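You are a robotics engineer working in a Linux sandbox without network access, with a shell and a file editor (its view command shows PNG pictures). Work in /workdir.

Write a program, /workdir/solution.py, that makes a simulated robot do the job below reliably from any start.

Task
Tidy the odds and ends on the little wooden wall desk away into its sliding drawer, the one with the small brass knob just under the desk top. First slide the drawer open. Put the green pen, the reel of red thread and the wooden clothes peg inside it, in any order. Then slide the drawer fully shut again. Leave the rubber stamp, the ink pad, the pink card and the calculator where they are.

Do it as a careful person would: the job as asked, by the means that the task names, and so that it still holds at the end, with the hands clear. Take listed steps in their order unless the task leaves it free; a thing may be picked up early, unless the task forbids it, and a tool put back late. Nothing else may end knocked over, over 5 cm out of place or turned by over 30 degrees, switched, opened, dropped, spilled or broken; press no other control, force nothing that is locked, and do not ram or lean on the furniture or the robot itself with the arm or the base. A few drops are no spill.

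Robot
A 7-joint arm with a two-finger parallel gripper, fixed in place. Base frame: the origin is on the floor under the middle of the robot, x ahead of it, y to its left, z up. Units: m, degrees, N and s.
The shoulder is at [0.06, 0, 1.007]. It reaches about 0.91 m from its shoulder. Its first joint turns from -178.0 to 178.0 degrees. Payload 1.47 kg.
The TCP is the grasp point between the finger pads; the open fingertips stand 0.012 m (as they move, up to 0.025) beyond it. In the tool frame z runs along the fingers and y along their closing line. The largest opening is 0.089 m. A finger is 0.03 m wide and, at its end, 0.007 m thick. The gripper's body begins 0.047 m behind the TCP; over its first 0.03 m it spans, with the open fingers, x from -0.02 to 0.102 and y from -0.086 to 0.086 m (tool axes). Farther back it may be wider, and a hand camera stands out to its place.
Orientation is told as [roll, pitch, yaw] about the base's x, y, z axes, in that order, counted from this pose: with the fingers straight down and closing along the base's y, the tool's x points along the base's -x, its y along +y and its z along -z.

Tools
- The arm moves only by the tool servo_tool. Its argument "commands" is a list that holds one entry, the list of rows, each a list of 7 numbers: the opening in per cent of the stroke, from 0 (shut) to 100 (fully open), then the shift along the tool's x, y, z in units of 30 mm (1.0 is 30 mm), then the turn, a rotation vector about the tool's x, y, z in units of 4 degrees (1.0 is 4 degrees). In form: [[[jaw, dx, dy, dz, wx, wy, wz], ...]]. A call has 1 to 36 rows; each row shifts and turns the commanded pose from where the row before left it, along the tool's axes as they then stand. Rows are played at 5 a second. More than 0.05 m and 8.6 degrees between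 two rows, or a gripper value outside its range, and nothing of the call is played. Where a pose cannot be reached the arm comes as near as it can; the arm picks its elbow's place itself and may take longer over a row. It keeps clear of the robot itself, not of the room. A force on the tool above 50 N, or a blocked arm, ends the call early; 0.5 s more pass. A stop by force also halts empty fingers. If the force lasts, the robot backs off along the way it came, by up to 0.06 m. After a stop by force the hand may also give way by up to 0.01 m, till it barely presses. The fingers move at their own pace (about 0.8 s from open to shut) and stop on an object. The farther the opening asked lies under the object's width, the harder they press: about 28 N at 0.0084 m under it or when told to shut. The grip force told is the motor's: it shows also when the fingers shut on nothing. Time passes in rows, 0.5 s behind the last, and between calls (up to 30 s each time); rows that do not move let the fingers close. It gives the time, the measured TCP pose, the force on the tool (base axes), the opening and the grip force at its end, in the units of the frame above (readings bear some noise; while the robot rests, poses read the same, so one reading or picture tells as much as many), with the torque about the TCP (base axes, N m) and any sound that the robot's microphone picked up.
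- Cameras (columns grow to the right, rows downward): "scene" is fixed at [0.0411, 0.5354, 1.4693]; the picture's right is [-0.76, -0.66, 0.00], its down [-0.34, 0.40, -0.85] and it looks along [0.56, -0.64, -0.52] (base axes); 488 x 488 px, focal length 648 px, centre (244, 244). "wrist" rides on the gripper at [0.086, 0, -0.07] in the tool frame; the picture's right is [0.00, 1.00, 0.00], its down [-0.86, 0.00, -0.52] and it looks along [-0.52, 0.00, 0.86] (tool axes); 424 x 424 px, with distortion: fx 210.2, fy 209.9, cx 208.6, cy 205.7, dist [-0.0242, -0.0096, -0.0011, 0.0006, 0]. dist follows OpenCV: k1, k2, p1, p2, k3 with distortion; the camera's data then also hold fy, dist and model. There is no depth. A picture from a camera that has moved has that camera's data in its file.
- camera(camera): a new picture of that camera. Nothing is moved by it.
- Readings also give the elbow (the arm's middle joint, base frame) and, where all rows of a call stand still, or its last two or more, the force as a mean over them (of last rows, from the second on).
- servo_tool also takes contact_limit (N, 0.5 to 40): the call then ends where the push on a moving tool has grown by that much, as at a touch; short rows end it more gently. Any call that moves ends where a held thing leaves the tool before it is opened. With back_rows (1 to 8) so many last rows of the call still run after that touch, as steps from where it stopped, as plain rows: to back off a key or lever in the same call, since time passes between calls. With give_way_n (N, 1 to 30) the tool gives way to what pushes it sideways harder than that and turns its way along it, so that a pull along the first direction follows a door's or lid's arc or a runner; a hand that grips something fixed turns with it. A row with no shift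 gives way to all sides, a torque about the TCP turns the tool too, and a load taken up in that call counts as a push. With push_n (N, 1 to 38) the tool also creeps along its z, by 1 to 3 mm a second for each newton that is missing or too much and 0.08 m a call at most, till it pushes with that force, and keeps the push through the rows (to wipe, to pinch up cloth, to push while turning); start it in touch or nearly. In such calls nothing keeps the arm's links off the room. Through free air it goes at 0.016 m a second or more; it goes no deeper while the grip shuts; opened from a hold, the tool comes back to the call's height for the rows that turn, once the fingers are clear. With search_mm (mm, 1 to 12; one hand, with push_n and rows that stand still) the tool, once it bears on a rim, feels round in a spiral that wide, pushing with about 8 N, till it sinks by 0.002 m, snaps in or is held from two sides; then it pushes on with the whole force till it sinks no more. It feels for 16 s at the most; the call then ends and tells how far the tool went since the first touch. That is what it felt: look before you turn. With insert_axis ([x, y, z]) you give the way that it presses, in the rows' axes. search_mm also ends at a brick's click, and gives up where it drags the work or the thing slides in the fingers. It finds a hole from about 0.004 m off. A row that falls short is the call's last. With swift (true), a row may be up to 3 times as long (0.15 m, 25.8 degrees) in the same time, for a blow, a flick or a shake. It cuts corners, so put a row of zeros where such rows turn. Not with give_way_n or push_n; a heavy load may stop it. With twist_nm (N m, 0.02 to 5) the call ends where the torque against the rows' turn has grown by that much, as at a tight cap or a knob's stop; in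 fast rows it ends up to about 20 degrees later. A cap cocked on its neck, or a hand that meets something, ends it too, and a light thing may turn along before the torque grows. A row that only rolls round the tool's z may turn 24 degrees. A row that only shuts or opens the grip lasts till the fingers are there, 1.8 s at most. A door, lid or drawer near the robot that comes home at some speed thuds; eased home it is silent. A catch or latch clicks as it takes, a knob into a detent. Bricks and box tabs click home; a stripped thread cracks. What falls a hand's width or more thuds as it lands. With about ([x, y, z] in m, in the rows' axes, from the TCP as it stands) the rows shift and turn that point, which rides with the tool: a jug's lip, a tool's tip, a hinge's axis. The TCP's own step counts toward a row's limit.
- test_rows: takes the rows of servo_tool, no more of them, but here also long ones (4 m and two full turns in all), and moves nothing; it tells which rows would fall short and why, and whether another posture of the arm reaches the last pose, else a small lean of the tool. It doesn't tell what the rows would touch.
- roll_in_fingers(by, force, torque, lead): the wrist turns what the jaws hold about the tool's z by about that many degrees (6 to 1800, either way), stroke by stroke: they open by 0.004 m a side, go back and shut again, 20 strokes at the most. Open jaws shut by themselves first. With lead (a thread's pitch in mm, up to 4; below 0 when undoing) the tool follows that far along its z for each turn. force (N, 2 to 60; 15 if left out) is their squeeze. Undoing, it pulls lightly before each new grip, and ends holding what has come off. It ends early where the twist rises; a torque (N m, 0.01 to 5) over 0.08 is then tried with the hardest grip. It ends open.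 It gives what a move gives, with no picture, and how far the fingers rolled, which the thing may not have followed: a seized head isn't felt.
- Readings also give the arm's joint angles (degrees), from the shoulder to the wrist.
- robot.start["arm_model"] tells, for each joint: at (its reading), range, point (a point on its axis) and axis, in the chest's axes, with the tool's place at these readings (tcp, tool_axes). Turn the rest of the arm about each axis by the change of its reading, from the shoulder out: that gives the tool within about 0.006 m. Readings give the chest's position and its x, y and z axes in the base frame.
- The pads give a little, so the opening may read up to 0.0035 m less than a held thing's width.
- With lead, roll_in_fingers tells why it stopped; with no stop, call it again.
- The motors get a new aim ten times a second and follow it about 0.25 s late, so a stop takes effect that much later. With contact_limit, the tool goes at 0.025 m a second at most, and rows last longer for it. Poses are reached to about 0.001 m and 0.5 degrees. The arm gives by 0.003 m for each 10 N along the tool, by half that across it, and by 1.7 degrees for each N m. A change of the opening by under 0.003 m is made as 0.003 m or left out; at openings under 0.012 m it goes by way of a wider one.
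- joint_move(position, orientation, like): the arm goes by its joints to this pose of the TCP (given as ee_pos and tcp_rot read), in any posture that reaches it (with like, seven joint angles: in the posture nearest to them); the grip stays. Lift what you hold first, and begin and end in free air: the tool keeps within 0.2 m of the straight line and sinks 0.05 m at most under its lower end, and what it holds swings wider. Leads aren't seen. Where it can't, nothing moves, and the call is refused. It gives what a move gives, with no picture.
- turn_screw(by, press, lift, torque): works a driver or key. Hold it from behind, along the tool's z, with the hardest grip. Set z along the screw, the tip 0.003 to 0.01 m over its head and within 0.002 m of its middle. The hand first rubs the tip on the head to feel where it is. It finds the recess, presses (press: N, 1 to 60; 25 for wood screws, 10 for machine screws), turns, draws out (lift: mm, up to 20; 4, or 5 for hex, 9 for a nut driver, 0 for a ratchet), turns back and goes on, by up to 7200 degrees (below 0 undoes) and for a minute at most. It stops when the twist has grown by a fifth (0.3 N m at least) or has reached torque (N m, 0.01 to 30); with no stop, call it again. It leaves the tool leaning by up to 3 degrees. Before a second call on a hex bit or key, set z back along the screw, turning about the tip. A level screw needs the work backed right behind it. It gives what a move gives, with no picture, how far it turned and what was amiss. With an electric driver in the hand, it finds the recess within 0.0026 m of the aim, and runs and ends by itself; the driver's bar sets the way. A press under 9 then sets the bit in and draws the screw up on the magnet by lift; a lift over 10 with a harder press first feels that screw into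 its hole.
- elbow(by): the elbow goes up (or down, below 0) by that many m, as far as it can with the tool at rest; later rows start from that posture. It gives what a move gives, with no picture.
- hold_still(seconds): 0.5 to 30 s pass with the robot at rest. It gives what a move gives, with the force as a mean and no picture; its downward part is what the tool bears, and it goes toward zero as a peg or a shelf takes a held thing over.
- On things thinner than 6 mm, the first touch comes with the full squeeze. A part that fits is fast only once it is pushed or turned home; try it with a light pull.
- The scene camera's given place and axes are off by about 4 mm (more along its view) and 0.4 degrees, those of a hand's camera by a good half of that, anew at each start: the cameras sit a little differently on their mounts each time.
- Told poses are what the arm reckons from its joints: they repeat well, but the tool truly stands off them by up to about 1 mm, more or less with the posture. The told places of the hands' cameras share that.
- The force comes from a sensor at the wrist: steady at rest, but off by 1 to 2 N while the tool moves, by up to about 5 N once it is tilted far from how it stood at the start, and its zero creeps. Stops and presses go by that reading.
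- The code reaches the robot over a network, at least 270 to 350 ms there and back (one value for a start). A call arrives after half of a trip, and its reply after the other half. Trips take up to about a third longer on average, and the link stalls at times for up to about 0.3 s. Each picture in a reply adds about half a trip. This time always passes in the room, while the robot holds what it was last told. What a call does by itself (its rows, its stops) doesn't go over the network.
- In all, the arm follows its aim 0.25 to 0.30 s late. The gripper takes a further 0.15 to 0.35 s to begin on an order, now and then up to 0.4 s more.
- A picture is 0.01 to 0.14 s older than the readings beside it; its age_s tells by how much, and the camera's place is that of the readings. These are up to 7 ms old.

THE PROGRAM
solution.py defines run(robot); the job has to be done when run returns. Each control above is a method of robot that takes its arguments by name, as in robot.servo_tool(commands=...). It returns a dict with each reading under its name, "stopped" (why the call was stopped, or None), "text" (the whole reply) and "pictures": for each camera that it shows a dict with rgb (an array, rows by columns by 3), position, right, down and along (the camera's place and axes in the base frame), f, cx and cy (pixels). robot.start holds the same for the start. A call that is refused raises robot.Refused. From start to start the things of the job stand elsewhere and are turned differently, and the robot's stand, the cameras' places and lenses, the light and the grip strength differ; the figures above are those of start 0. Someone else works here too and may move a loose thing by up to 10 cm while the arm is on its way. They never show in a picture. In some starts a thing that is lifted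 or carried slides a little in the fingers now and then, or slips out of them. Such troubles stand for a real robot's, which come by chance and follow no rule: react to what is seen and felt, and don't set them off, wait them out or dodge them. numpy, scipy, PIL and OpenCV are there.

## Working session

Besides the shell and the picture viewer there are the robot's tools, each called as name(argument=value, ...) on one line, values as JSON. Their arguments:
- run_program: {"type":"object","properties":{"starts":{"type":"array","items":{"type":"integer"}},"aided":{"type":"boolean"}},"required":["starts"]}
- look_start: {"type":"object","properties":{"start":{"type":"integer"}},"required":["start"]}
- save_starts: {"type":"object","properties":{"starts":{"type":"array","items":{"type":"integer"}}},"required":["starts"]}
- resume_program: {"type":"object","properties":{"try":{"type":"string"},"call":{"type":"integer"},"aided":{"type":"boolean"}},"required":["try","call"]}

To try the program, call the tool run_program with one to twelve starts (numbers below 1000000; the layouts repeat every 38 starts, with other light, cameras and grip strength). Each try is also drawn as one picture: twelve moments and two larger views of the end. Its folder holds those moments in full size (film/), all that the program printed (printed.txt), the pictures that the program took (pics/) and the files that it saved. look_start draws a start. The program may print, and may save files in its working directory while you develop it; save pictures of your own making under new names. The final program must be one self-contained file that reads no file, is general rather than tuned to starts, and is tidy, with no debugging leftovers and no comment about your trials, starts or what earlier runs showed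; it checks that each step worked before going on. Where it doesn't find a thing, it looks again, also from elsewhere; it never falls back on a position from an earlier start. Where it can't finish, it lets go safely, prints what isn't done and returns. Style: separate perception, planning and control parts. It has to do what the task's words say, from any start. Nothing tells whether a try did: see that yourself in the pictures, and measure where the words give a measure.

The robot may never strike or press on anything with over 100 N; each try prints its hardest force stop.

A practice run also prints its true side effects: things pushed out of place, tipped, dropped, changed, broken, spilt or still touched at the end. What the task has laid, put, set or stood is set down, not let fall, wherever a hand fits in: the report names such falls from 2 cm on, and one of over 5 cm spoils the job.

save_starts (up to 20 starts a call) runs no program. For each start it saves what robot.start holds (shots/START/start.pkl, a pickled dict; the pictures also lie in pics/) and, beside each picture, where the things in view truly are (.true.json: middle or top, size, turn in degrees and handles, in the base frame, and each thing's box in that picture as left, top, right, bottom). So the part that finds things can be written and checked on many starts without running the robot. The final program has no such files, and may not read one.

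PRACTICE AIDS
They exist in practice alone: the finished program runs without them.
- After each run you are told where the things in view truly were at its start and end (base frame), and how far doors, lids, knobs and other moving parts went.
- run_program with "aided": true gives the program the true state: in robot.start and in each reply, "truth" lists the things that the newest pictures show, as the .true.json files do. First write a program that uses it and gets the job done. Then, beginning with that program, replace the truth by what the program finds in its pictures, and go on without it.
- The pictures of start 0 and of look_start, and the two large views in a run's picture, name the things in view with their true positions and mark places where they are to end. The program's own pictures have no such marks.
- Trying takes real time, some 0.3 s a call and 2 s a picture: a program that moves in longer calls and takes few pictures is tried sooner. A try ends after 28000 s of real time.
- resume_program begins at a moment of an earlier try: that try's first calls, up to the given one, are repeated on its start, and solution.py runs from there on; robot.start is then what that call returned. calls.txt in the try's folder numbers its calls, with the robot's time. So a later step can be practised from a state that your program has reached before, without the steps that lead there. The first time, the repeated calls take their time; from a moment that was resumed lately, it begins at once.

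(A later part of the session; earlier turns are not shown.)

View /workdir/pics/m_scene_b.png

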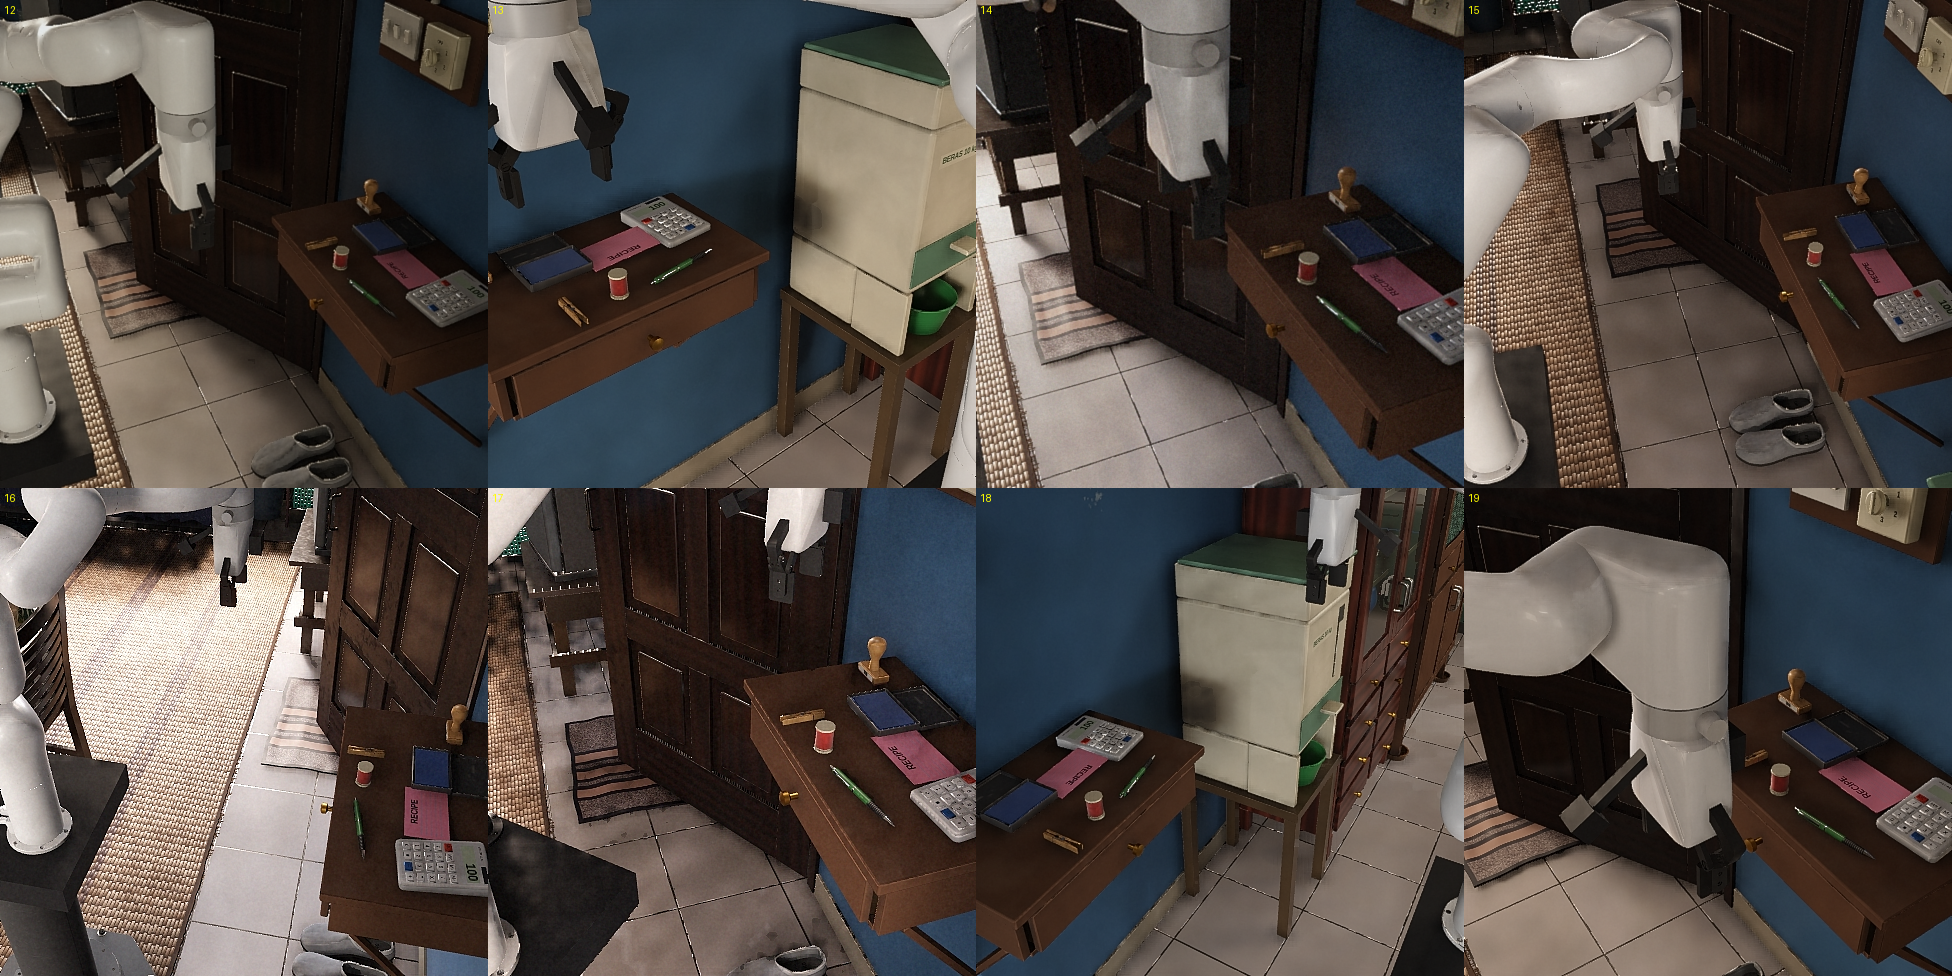

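```bash
cd /workdir; mkdir -p dev; cat > dev/base.py <<'E'
import numpy as np, pickle, time
from scipy.spatial.transform import Rotation as Rot
R0=np.diag([-1.,1,-1])
def rmat(rpy): return Rot.from_euler('xyz',rpy,degrees=True).as_matrix()@R0
def rpy(R): return Rot.from_matrix(R@R0).as_euler('xyz',degrees=True)
def Rz(a): return Rot.from_euler('z',a,degrees=True).as_matrix()
def Ry(a): return Rot.from_euler('y',a,degrees=True).as_matrix()
def Rx(a): return Rot.from_euler('x',a,degrees=True).as_matrix()
class Arm:
    def __init__(s,robot):
        s.r=robot; s.last=robot.start; s.jaw=100; s.log=[]
    @property
    def p(s): return np.array(s.last['ee_pos'])
    @property
    def R(s): return rmat(s.last['tcp_rot'])
    def rows(s,p,R,step=0.03,turn=7,jaw=None):
        p0,Ra=s.p,s.R
        rv=Rot.from_matrix(Ra.T@R).as_rotvec()
        n=max(1,int(np.ceil(max(np.linalg.norm(p-p0)/step,np.degrees(np.linalg.norm(rv))/turn))))
        out=[]
        for i in range(n):
            Ri=Ra@Rot.from_rotvec(rv*i/n).as_matrix()
            out.append([s.jaw if jaw is None else jaw,*(Ri.T@(p-p0)/n/0.03),*(np.degrees(rv)/n/4)])
        return [[float(v) for v in r] for r in out]
    def play(s,rows,**k):
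        for i in range(0,len(rows),36):
            s.last=s.r.servo_tool(commands=[rows[i:i+36]],**k)
            print({k:v for k,v in s.last.items() if k not in('pictures','text','truth','chest position','chest axes')})
            if s.last['stopped']: break
        return s.last
    def go(s,p,R,step=0.03,turn=7,**k):
        p=np.array(p,float)
        s.play(s.rows(p,R,step,turn),**k)
        print('   err',np.round(s.p-p,4),np.round(np.degrees(Rot.from_matrix(s.R@R.T).as_rotvec()),1))
        return s.last
    def grip(s,jaw):
        s.jaw=jaw; return s.play([[jaw,0,0,0,0,0,0]])
    def shot(s,name,cam='wrist'):
        r=s.r.camera(camera=cam)
        pickle.dump(dict(pic=r['pictures'][cam],truth=r.get('truth'),ee=s.last['ee_pos'],rot=s.last['tcp_rot']),open(f'{name}.pkl','wb'))
        return r
E
cat dev/base.py > solution.py; cat >> solution.py <<'E'
def run(robot):
    a=Arm(robot)
    print(robot.start['truth'])
    tr=robot.start['truth']
    d=[t for t in tr if 'drawer' in t['name']][0]
    k=np.array(d['handles'][0]); ax=-np.array(d['axis']); yaw=np.degrees(np.arctan2(ax[1],ax[0]))
    D=Rz(yaw)
    def P(x,y,z): return k+D@np.array([x,y,z])
    def O(t,w=0): return D@Rz(w)@Ry(-t)@R0
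    r=robot.test_rows(commands=[a.rows(P(0,0,0.3),O(0),1,90)]); print(r)
    r=a.go(P(-0.02,0,0.30),O(0)); print(r['text'], list(r['pictures']))
    a.shot('v0'); a.shot('s0','scene')
    r=a.go(P(0.06,0,0.2),O(0)); a.shot('v1'); a.shot('s1','scene')
    r=a.go(P(-0.08,0,0.2),O(0)); a.shot('v2')
    r=a.go(P(-0.08,0,0.08),O(30)); a.shot('v3'); a.shot('s3','scene')
    r=a.go(P(-0.05,0,0.02),O(35)); a.shot('v4'); a.shot('s4','scene')
    for t in (0,10,20,35):
        r=robot.test_rows(commands=[a.rows(P(-0.2,0,0),O(t))]); print(t,r['text'])
    print(r)
E
```

```text
(no output)
```

run_program(starts=[16], aided=true)

```text
start 16: the program ran to its end; ended at 16 s after 19 calls; force stops 0; side effects: none; picture: runs/003_start16/film.png
truly, at the start (base frame, m): order desk drawer middle [0.723, 0.12, 0.782], slid to 0.0 (shut 0.0, open 0.203); pen middle [0.67, 0.02, 0.865], turned -80.0 degrees; thread reel middle [0.67, 0.14, 0.88], turned 0.0 degrees; clothes peg middle [0.67, 0.22, 0.865], turned 0.0 degrees
truly, at the end (base frame, m): order desk drawer middle [0.723, 0.12, 0.782], slid to 0.0 (shut 0.0, open 0.203); pen middle [0.67, 0.02, 0.865], turned -80.0 degrees; thread reel middle [0.67, 0.14, 0.88], turned 0.0 degrees; clothes peg middle [0.67, 0.22, 0.865], turned 0.0 degrees; index card middle [0.785, 0.075, 0.867], turned 90.0 degrees; ink pad middle [0.83, 0.19, 0.868], turned -90.0 degrees; calculator middle [0.81, -0.04, 0.87], turned -84.0 degrees; rubber stamp middle [0.84, 0.31, 0.899], turned -90.0 degrees
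truly, parts that move: order desk drawer slides from 0 (shut) to 203 (open) mm: 0 at the start, 0 to 0 on the way, 0 at the end
, -0.2, 0.0], 'moment': [0.03, 0.02, 0.0], 'opening': 0.0887, 'gripper_force': 0.1, 'joint angles': [27.8, 0.8, -13.2, 111.4, 0.1, 67.7, -165.5], 'elbow': [0.114, 0.0149, 1.299], "joints allow a turn about the tool's z of": [340.0, -10.0]}
   err [0.0001 0.0012 0.0006] [ 0.  -0.2  0.1]
{'stopped': None, 'clock': 11.2, 'ee_pos': [0.524, 0.1196, 0.8751], 'tcp_rot': [-0.2, -30.1, 0.0], 'contact_force': [0.1, -0.4, 0.3], 'moment': [0.05, 0.04, 0.0], 'opening': 0.0887, 'gripper_force': 0.1, 'joint angles': [20.8, -1.3, -9.9, 145.9, -45.4, 8.3, -125.5], 'elbow': [0.1051, 0.0081, 1.3009], "joints allow a turn about the tool's z of": [300.0, -50.0]}
   err [ 0.     -0.0004  0.0001] [-0.2 -0.1 -0.1]
{'stopped': None, 'clock': 13.8, 'ee_pos': [0.5533, 0.1201, 0.8139], 'tcp_rot': [-0.1, -34.8, 0.0], 'contact_force': [-0.1, 0.1, 0.4], 'moment': [-0.01, 0.05, -0.02], 'opening': 0.0887, 'gripper_force': 0.0, 'joint angles': [22.7, 15.7, -15.6, 130.7, -107.8, 1.1, -63.6], 'elbow': [0.1829, 0.0358, 1.2748], "joints allow a turn about the tool's z of": [240.0, -190.0]}
   err [-0.0007  0.0001 -0.0011] [-0.1  0.2 -0.1]
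0 every row is in reach
10 every row is in reach
20 every row is in reach
35 every row is in reach
{'stopped': None, 'text': 'every row is in reach', 'every row is in reach': '', 'truth': [{'name': 'order desk drawer', 'centre': [0.723, 0.12, 0.782], 'handles': [[0.604, 0.12, 0.795]], 'moves': 'slides', 'axis': [-1.0, 0.0, 0.0], 'now': 0.0, 'shut_open': [0.0, 0.203]}, {'name': 'pen', 'centre': [0.67, 0.02, 0.865], 'size': [0.142, 0.012, 0.01], 'yaw': -80.0, 'tilt': 0, 'foot_top_z': [0.86, 0.87]}, {'name': 'thread reel', 'centre': [0.67, 0.14, 0.88], 'size': [0.029, 0.029, 0.04], 'yaw': 0.0, 'tilt': 0, 'foot_top_z': [0.86, 0.9]}, {'name': 'clothes peg', 'centre': [0.67, 0.22, 0.865], 'size': [0.072, 0.012, 0.01], 'yaw': 0.0, 'tilt': 0, 'foot_top_z': [0.86, 0.87]}, {'name': 'index card', 'centre': [0.785, 0.075, 0.867], 'size': [0.127, 0.076, 0.002], 'yaw': 90.0, 'tilt': 3, 'foot_top_z': [0.862, 0.871]}, {'name': 'ink pad', 'centre': [0.83, 0.19, 0.868], 'size': [0.11, 0.144, 0.016], 'yaw': -90.0, 'tilt': 0, 'foot_top_z': [0.86, 0.876]}, {'name': 'calculator', 'centre': [0.81, -0.04, 0.87], 'size': [0.1, 0.145, 0.02], 'yaw': -84.0, 'tilt': 0, 'foot_top_z': [0.86, 0.88]}, {'name': 'rubber stamp', 'centre': [0.84, 0.31, 0.899], 'size': [0.062, 0.032, 0.078], 'yaw': -90.0, 'tilt': 0, 'foot_top_z': [0.86, 0.938], 'handles': [[0.84, 0.31, 0.921]]}], 'pictures': {}}
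```

```bash
cd /workdir; ls -R runs/003_start16 | head -60; cat runs/003_start16/printed.txt | cut -c1-600; cat runs/003_start16/calls.txt
```

```text
runs/003_start16:
calls.txt
film
film.png
pics
printed.txt
s0.pkl
s1.pkl
s3.pkl
s4.pkl
solution.py
v0.pkl
v1.pkl
v2.pkl
v3.pkl
v4.pkl

runs/003_start16/film:
00_0s.png
01_0s.png
02_4s.png
03_4s.png
04_7s.png
05_7s.png
06_12s.png
07_12s.png
08_15s.png
09_15s.png
10_16s.png
11_16s.png

runs/003_start16/pics:
000_scene.json
000_scene.png
000_wrist.json
000_wrist.png
003_wrist.json
003_wrist.png
004_scene.json
004_scene.png
006_wrist.json
006_wrist.png
007_scene.json
007_scene.png
009_wrist.json
009_wrist.png
011_wrist.json
011_wrist.png
012_scene.json
012_scene.png
014_wrist.json
014_wrist.png
015_scene.json
015_scene.png
[{'name': 'order desk drawer', 'centre': [0.723, 0.12, 0.782], 'handles': [[0.604, 0.12, 0.795]], 'moves': 'slides', 'axis': [-1.0, 0.0, 0.0], 'now': 0.0, 'shut_open': [0.0, 0.203]}, {'name': 'pen', 'centre': [0.67, 0.02, 0.865], 'size': [0.142, 0.012, 0.01], 'yaw': -80.0, 'tilt': 0, 'foot_top_z': [0.86, 0.87]}, {'name': 'thread reel', 'centre': [0.67, 0.14, 0.88], 'size': [0.029, 0.029, 0.04], 'yaw': 0.0, 'tilt': 0, 'foot_top_z': [0.86, 0.9]}, {'name': 'clothes peg', 'centre': [0.67, 0.22, 0.865], 'size': [0.072, 0.012, 0.01], 'yaw': 0.0, 'tilt': 0, 'foot_top_z': [0.86, 0.87]}]
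{'stopped': None, 'text': 'every row is in reach', 'every row is in reach': '', 'truth': [{'name': 'order desk drawer', 'centre': [0.723, 0.12, 0.782], 'handles': [[0.604, 0.12, 0.795]], 'moves': 'slides', 'axis': [-1.0, 0.0, 0.0], 'now': 0.0, 'shut_open': [0.0, 0.203]}, {'name': 'pen', 'centre': [0.67, 0.02, 0.865], 'size': [0.142, 0.012, 0.01], 'yaw': -80.0, 'tilt': 0, 'foot_top_z': [0.86, 0.87]}, {'name': 'thread reel', 'centre': [0.67, 0.14, 0.88], 'size': [0.029, 0.029, 0.04], 'yaw': 0.0, 'tilt': 0, 'foot_top_z': [0.86, 0.9]}, {'name': 'clothes peg', 'centre': [0.67, 0.22, 0.865], 'size':
{'stopped': None, 'clock': 3.3, 'ee_pos': [0.584, 0.1197, 1.0955], 'tcp_rot': [0.1, 0.0, 0.1], 'contact_force': [0.0, -0.1, 0.1], 'moment': [0.02, 0.0, -0.01], 'opening': 0.0887, 'gripper_force': 0.0, 'joint angles': [24.1, 13.0, -13.5, 80.0, 3.1, 87.3, -169.2], 'elbow': [0.171, 0.0362, 1.2809], "joints allow a turn about the tool's z of": [360.0, 0.0]}
   err [ 0.     -0.0003  0.0005] [0.1 0.  0.1]
clock: 3.3
ee_pos: [0.584, 0.1197, 1.0955]
tcp_rot: [0.1, 0.0, 0.1]
contact_force: [0.0, -0.1, 0.1]
moment: [0.02, 0.0, -0.01]
opening: 0.0887
gripper_force: 0.0
joint angles: [24.1, 13.0, -13.5, 80.0, 3.1, 87.3, -169.2]
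elbow: [0.171, 0.0362, 1.2809]
joints allow a turn about the tool's z of: [360.0, 0.0]
chest position: [-0.0001, 0.0001, 1.0073]
chest axes: [[1.0, 0.0, 0.0], [0.0, 1.0, 0.0], [0.0, 0.0, 1.0]] []
{'stopped': None, 'clock': 6.2, 'ee_pos': [0.6641, 0.1192, 0.9947], 'tcp_rot': [0.0, 0.0, 0.0], 'contact_force': [0.1, 0.1, -0.3], 'moment': [-0.02, 0.02, 0.0], 'opening': 0.0887, 'gripper_force': 0.2, 'joint angles': [21.8, 29.9, -15.3, 72.8, 7.7, 78.4, -173.1], 'elbow': [0.242, 0.0579, 1.2362], "joints allow a turn about the tool's z of": [360.0, 0.0]}
   err [ 0.0001 -0.0008 -0.0003] [0. 0. 0.]
{'stopped': None, 'clock': 8.9, 'ee_pos': [0.5241, 0.1212, 0.9956], 'tcp_rot': [0.0, -0.2, 0.1], 'contact_force': [0.1, -0.2, 0.0], 'moment': [0.03, 0.02, 0.0], 'opening': 0.0887, 'gripper_force': 0.1, 'joint angles': [27.8, 0.8, -13.2, 111.4, 0.1, 67.7, -165.5], 'elbow': [0.114, 0.0149, 1.299], "joints allow a turn about the tool's z of": [340.0, -10.0]}
   err [0.0001 0.0012 0.0006] [ 0.  -0.2  0.1]
{'stopped': None, 'clock': 11.2, 'ee_pos': [0.524, 0.1196, 0.8751], 'tcp_rot': [-0.2, -30.1, 0.0], 'contact_force': [0.1, -0.4, 0.3], 'moment': [0.05, 0.04, 0.0], 'opening': 0.0887, 'gripper_force': 0.1, 'joint angles': [20.8, -1.3, -9.9, 145.9, -45.4, 8.3, -125.5], 'elbow': [0.1051, 0.0081, 1.3009], "joints allow a turn about the tool's z of": [300.0, -50.0]}
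   err [ 0.     -0.0004  0.0001] [-0.2 -0.1 -0.1]
{'stopped': None, 'clock': 13.8, 'ee_pos': [0.5533, 0.1201, 0.8139], 'tcp_rot': [-0.1, -34.8, 0.0], 'contact_force': [-0.1, 0.1, 0.4], 'moment': [-0.01, 0.05, -0.02], 'opening': 0.0887, 'gripper_force': 0.0, 'joint angles': [22.7, 15.7, -15.6, 130.7, -107.8, 1.1, -63.6], 'elbow': [0.1829, 0.0358, 1.2748], "joints allow a turn about the tool's z of": [240.0, -190.0]}
   err [-0.0007  0.0001 -0.0011] [-0.1  0.2 -0.1]
0 every row is in reach
10 every row is in reach
20 every row is in reach
35 every row is in reach
{'stopped': None, 'text': 'every row is in reach', 'every row is in reach': '', 'truth': [{'name': 'order desk drawer', 'centre': [0.723, 0.12, 0.782], 'handles': [[0.604, 0.12, 0.795]], 'moves': 'slides', 'axis': [-1.0, 0.0, 0.0], 'now': 0.0, 'shut_open': [0.0, 0.203]}, {'name': 'pen', 'centre': [0.67, 0.02, 0.865], 'size': [0.142, 0.012, 0.01], 'yaw': -80.0, 'tilt': 0, 'foot_top_z': [0.86, 0.87]}, {'name': 'thread reel', 'centre': [0.67, 0.14, 0.88], 'size': [0.029, 0.029, 0.04], 'yaw': 0.0, 'tilt': 0, 'foot_top_z': [0.86, 0.9]}, {'name': 'clothes peg', 'centre': [0.67, 0.22, 0.865], 'size':
1 0.2 s test_rows
2 3.3 s servo_tool
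3 3.6 s camera
4 4.0 s camera
5 6.2 s servo_tool
6 6.5 s camera
7 7.0 s camera
8 8.9 s servo_tool
9 9.2 s camera
10 11.2 s servo_tool
11 11.6 s camera
12 12.1 s camera
13 13.8 s servo_tool
14 14.1 s camera
15 14.5 s camera
16 15.0 s test_rows
17 15.3 s test_rows
18 15.6 s test_rows
19 15.9 s test_rows
```

View /workdir/runs/003_start16/film.png

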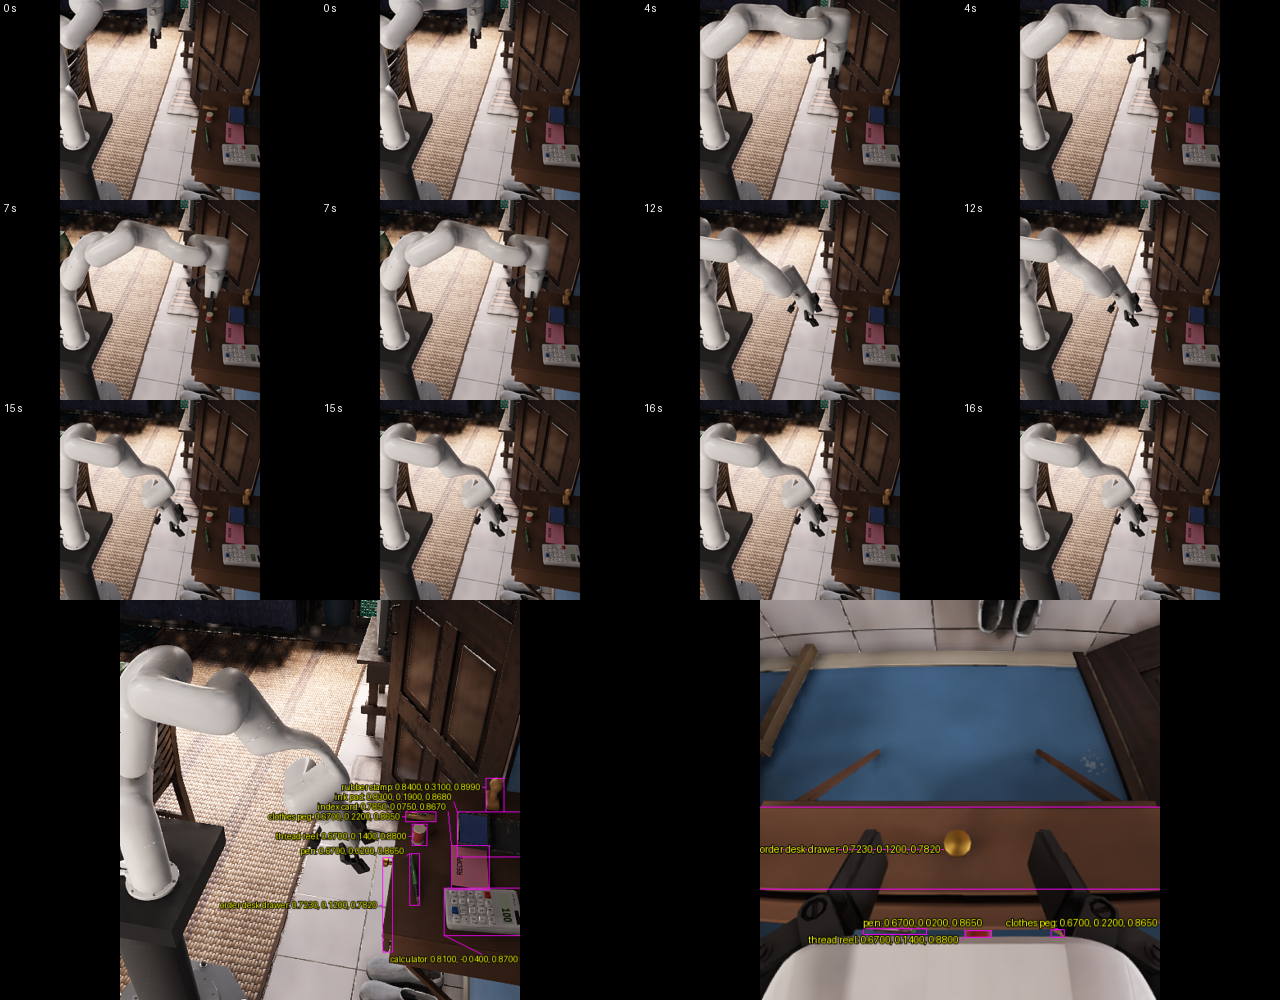

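```bash
cd /workdir; cat > dev/mm.py <<'E'
import sys
from PIL import Image,ImageDraw
out=sys.argv[1]; cols=int(sys.argv[2]); sc=float(sys.argv[3]); fs=sys.argv[4:]
ims=[Image.open(f).convert('RGB') for f in fs]
W=int(max(i.width for i in ims)*sc);H=int(max(i.height for i in ims)*sc)
im=Image.new('RGB',(W*cols,H*((len(ims)+cols-1)//cols)))
for i,p in enumerate(ims):
    p=p.resize((int(p.width*sc),int(p.height*sc)),Image.LANCZOS); ImageDraw.Draw(p).text((4,4),fs[i][-34:],fill='yellow')
    im.paste(p,((i%cols)*W,(i//cols)*H))
im.save(out)
E
R=runs/003_start16/pics; python3 dev/mm.py pics/a.png 3 1.5 $R/003_wrist.png $R/006_wrist.png $R/009_wrist.png $R/011_wrist.png $R/014_wrist.png $R/007_scene.png
```

```text
(no output)
```

View /workdir/pics/a.png

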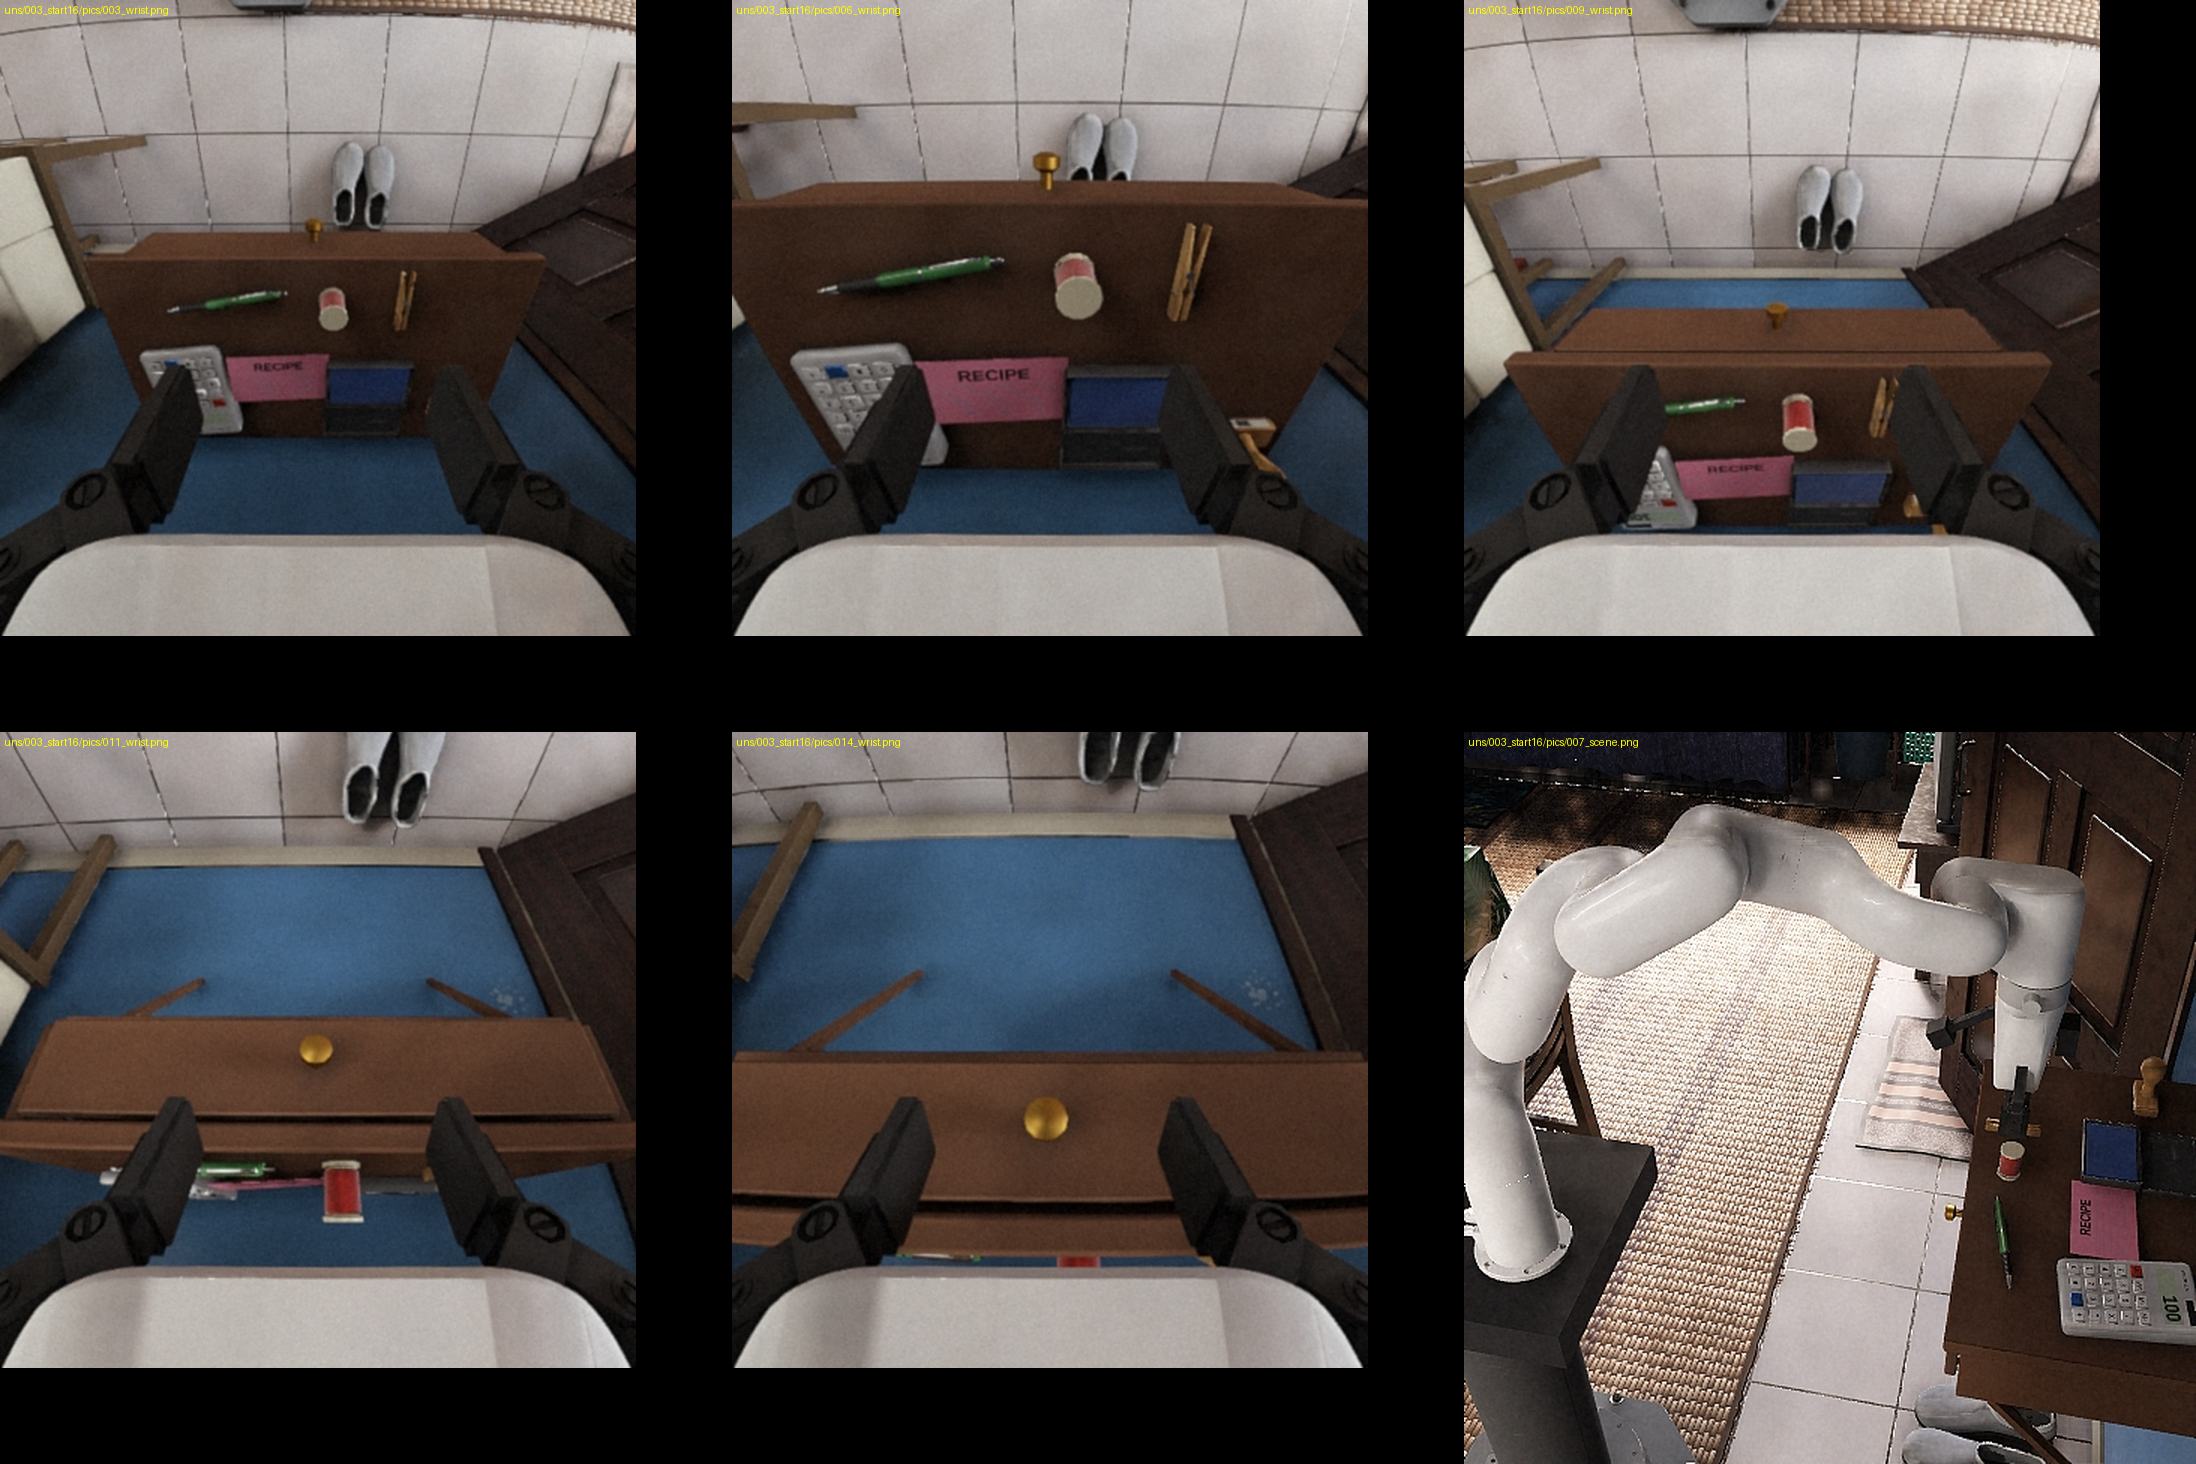

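```bash
cd /workdir; cat > dev/cam.py <<'E'
import numpy as np, cv2, json, pickle
from PIL import Image
class Cam:
    def __init__(s,pic):
        s.rgb=np.asarray(pic['rgb']); s.pos=np.array(pic['position'],float)
        s.A=np.array([pic['right'],pic['down'],pic['along']],float)
        s.K=np.array([[pic['f'],0,pic['cx']],[0,pic.get('fy',pic['f']),pic['cy']],[0,0,1.]])
        s.d=np.array(pic.get('dist',np.zeros(5)),float)
    def proj(s,P):
        q=(np.asarray(P,float)-s.pos)@s.A.T
        x,y=q[...,0]/q[...,2],q[...,1]/q[...,2]
        r2=x*x+y*y;k1,k2,p1,p2,k3=s.d
        g=1+k1*r2+k2*r2**2+k3*r2**3
        xd=x*g+2*p1*x*y+p2*(r2+2*x*x); yd=y*g+p1*(r2+2*y*y)+2*p2*x*y
        return np.stack([s.K[0,0]*xd+s.K[0,2],s.K[1,1]*yd+s.K[1,2]],-1)
    def ray(s,uv):
        n=cv2.undistortPoints(np.array(uv,float).reshape(-1,1,2),s.K,s.d).reshape(-1,2)
        return (np.c_[n,np.ones(len(n))]@s.A).squeeze()
    def onz(s,uv,z):
        r=s.ray(uv); return s.pos+r*((z-s.pos[2])/r[...,2])[...,None]
def load(path):
    j=json.load(open(path.replace('.png','.json'))); j['rgb']=np.array(Image.open(path).convert('RGB')); return Cam(j)
def tri(cs,uvs):
    M=np.zeros((3,3));b=np.zeros(3)
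    for c,uv in zip(cs,uvs):
        r=c.ray(uv);r/=np.linalg.norm(r);Q=np.eye(3)-np.outer(r,r);M+=Q;b+=Q@c.pos
    return np.linalg.solve(M,b)
def ortho(c,o,ex,ey,xr,yr,res,grid=None):
    xs=np.arange(*xr,res);ys=np.arange(*yr,res)
    P=np.array(o)+xs[None,:,None]*np.array(ex)+ys[:,None,None]*np.array(ey)
    uv=c.proj(P).astype('f4')
    im=cv2.remap(c.rgb,uv[...,0],uv[...,1],cv2.INTER_CUBIC)
    if grid:
        for x in np.arange(np.ceil(xr[0]/grid)*grid,xr[1],grid):
            i=int(round((x-xr[0])/res)); im[::4,min(i,im.shape[1]-1)]=(0,255,0); cv2.putText(im,f'{x*1000:.0f}',(i+2,12),0,0.4,(255,255,0))
        for y in np.arange(np.ceil(yr[0]/grid)*grid,yr[1],grid):
            i=int(round((y-yr[0])/res)); im[min(i,im.shape[0]-1),::4]=(0,255,0); cv2.putText(im,f'{y*1000:.0f}',(2,i-2),0,0.4,(255,255,0))
    return im
E
cat > dev/t1.py <<'E'
from cam import *
R='../runs/003_start16/pics/'
k=np.array([.604,.12,.795])
a=ortho(load(R+'003_wrist.png'),k+[0,0,.065],[0,1,0],[1,0,0],(-.33,.33),(-.04,.33),.0005,.02)
b=ortho(load(R+'006_wrist.png'),k,[0,1,0],[1,0,0],(-.04,.04),(-.02,.04),.0002,.005)
c=ortho(load(R+'011_wrist.png'),k+[.02,0,0],[0,1,0],[0,0,1],(-.33,.33),(-.06,.08),.0005,.02)
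d=ortho(load(R+'007_scene.png'),[.664,.12,.995],[1,0,0],[0,0,-1],(-.14,.1),(-.2,.03),.0008,.02)
im=np.zeros((1330,1320,3),'u1')
im[:a.shape[0],:a.shape[1]]=a; im[745:745+c.shape[0],:c.shape[1]]=c; im[1028:1028+b.shape[0],:b.shape[1]]=b; im[1030:1030+d.shape[0],500:500+d.shape[1]]=d
Image.fromarray((255*(im/255)**.7).astype('u1')).save('../pics/a.png')
E
cd dev; python3 t1.py
```

```text
(no output)
```

View /workdir/pics/a.png

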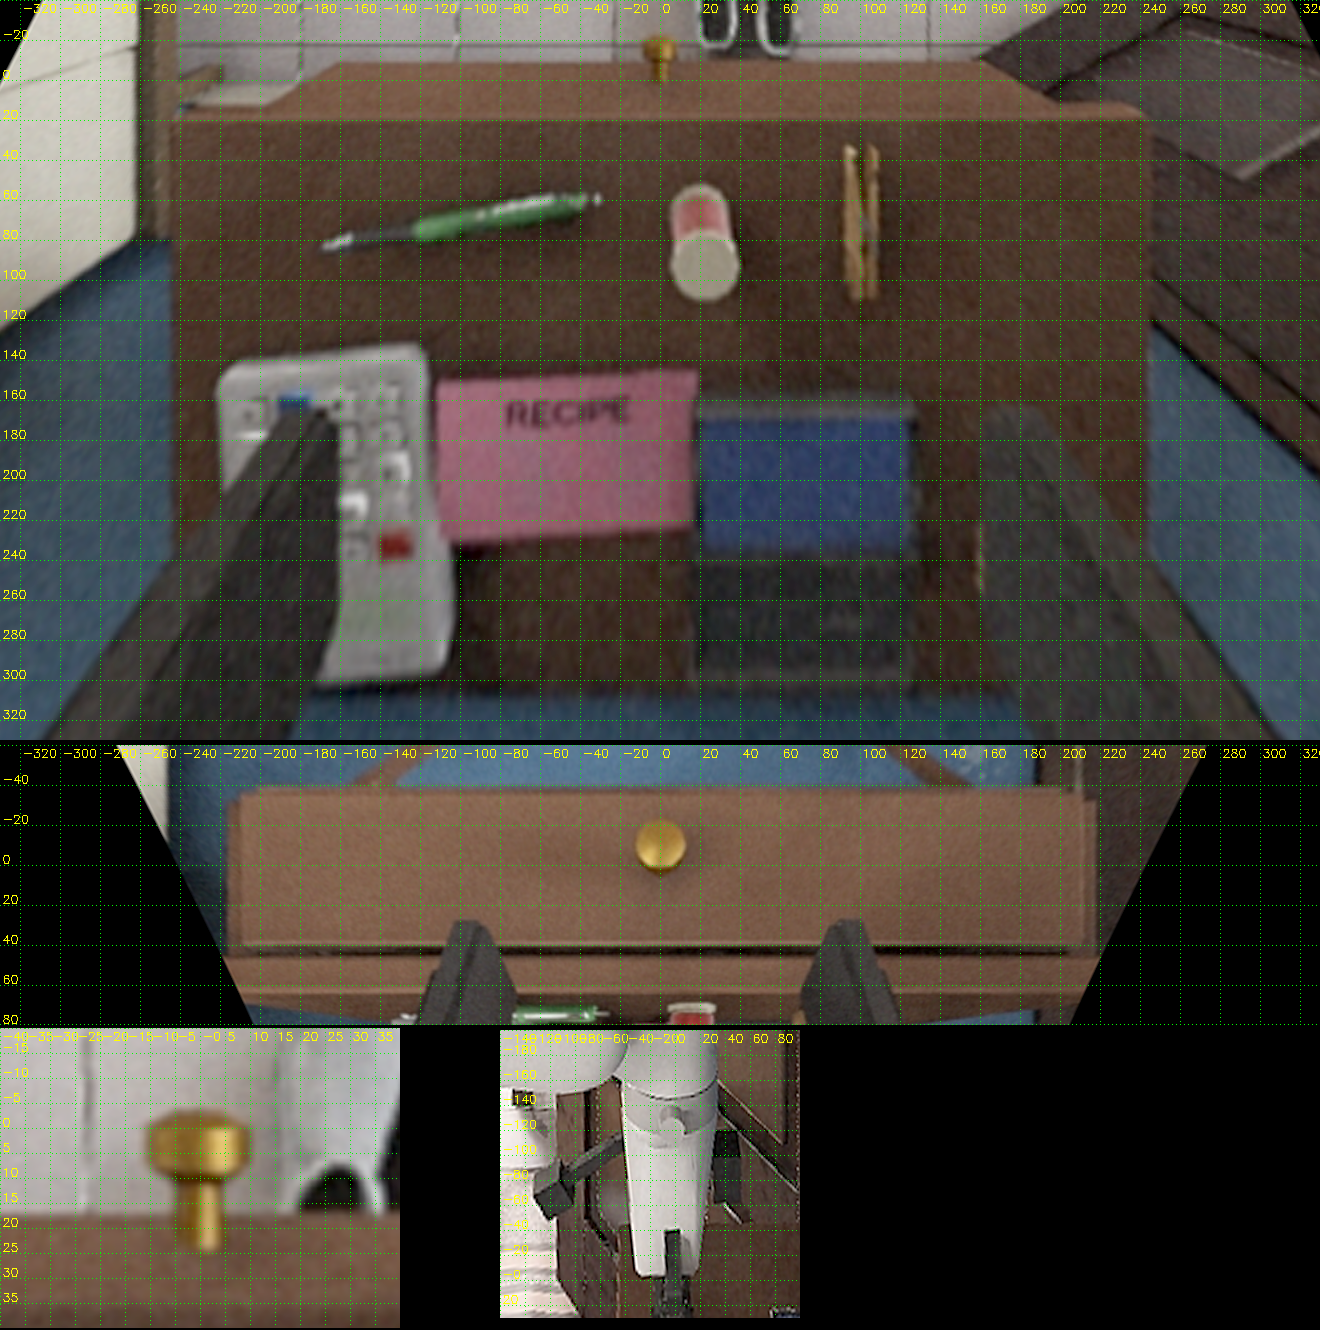

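```bash
cd /workdir; python3 - <<'E'
s=open('dev/base.py').read()
s=s.replace("print({k:v for k,v in s.last.items() if k not in('pictures','text','truth','chest position','chest axes')})",
"l=s.last; print(l['clock'],'p',l['ee_pos'],'F',l['contact_force'],'o',l['opening'],l['gripper_force'],'q',l['joint angles'],l['stopped'] or '',{k:v for k,v in l.items() if k not in KNOWN} or '')")
s=s.replace("class Arm","KNOWN=('pictures','text','truth','chest position','chest axes','clock','ee_pos','tcp_rot','contact_force','moment','opening','gripper_force','joint angles','elbow','stopped',\"joints allow a turn about the tool's z of\")\nclass Arm")
s=s.replace("print('   err',np.round(s.p-p,4),np.round(np.degrees(Rot.from_matrix(s.R@R.T).as_rotvec()),1))",
"e=np.degrees(Rot.from_matrix(s.R@R.T).as_rotvec())\n        if np.linalg.norm(s.p-p)>0.002 or np.linalg.norm(e)>1: print('   err',np.round(s.p-p,4),np.round(e,1))")
open('dev/base.py','w').write(s)
E
cat dev/base.py > solution.py; cat >> solution.py <<'E'
def run(robot):
    a=Arm(robot)
    tr=robot.start['truth']
    d=[t for t in tr if 'drawer' in t['name']][0]
    k=np.array(d['handles'][0]); ax=-np.array(d['axis']); yaw=np.degrees(np.arctan2(ax[1],ax[0]))
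    D=Rz(yaw)
    def P(x,y,z): return k+D@np.array([x,y,z])
    def O(t,w=0): return D@Rz(w)@Ry(-t)@R0
    def now(): return [t for t in a.last['truth'] if 'drawer' in t['name']][0]['now']
    a.go(P(-0.05,0,0.30),O(0)); a.shot('v0')
    a.go(P(0.05,0,0.2),O(0)); a.shot('v1')
    R=O(20); off=R@np.array([-0.005,0,0.013])
    a.go(P(-0.06,0,0.12),O(10)); a.shot('v2')
    a.jaw=55
    a.go(P(-0.04,0,0.03)-off,R); a.shot('v3')
    a.go(P(0.003,0,0)-off,R,step=0.01,contact_limit=8); a.shot('v4')
    a.grip(0); a.shot('v5')
    print(robot.test_rows(commands=[a.rows(P(-0.2,0,0)-off,R,0.01)])['text'])
    for x in (0.005,0.02,0.06,0.1,0.15,0.19):
        a.go(P(0.003-x,0,0)-off,R,step=0.008); print('now',now())
    a.go(P(-0.215,0,0)-off,R,step=0.004,contact_limit=8); print('now',now()); a.shot('v6'); a.shot('s6','scene')
    a.grip(55)
    a.go(a.p+[0,0,0.1],R)
    a.go(P(-0.05,0,0.25),O(0)); a.shot('v7')
    a.go(P(-0.08,0,0.12),O(0)); a.shot('v8')
E
```

```text
(no output)
```

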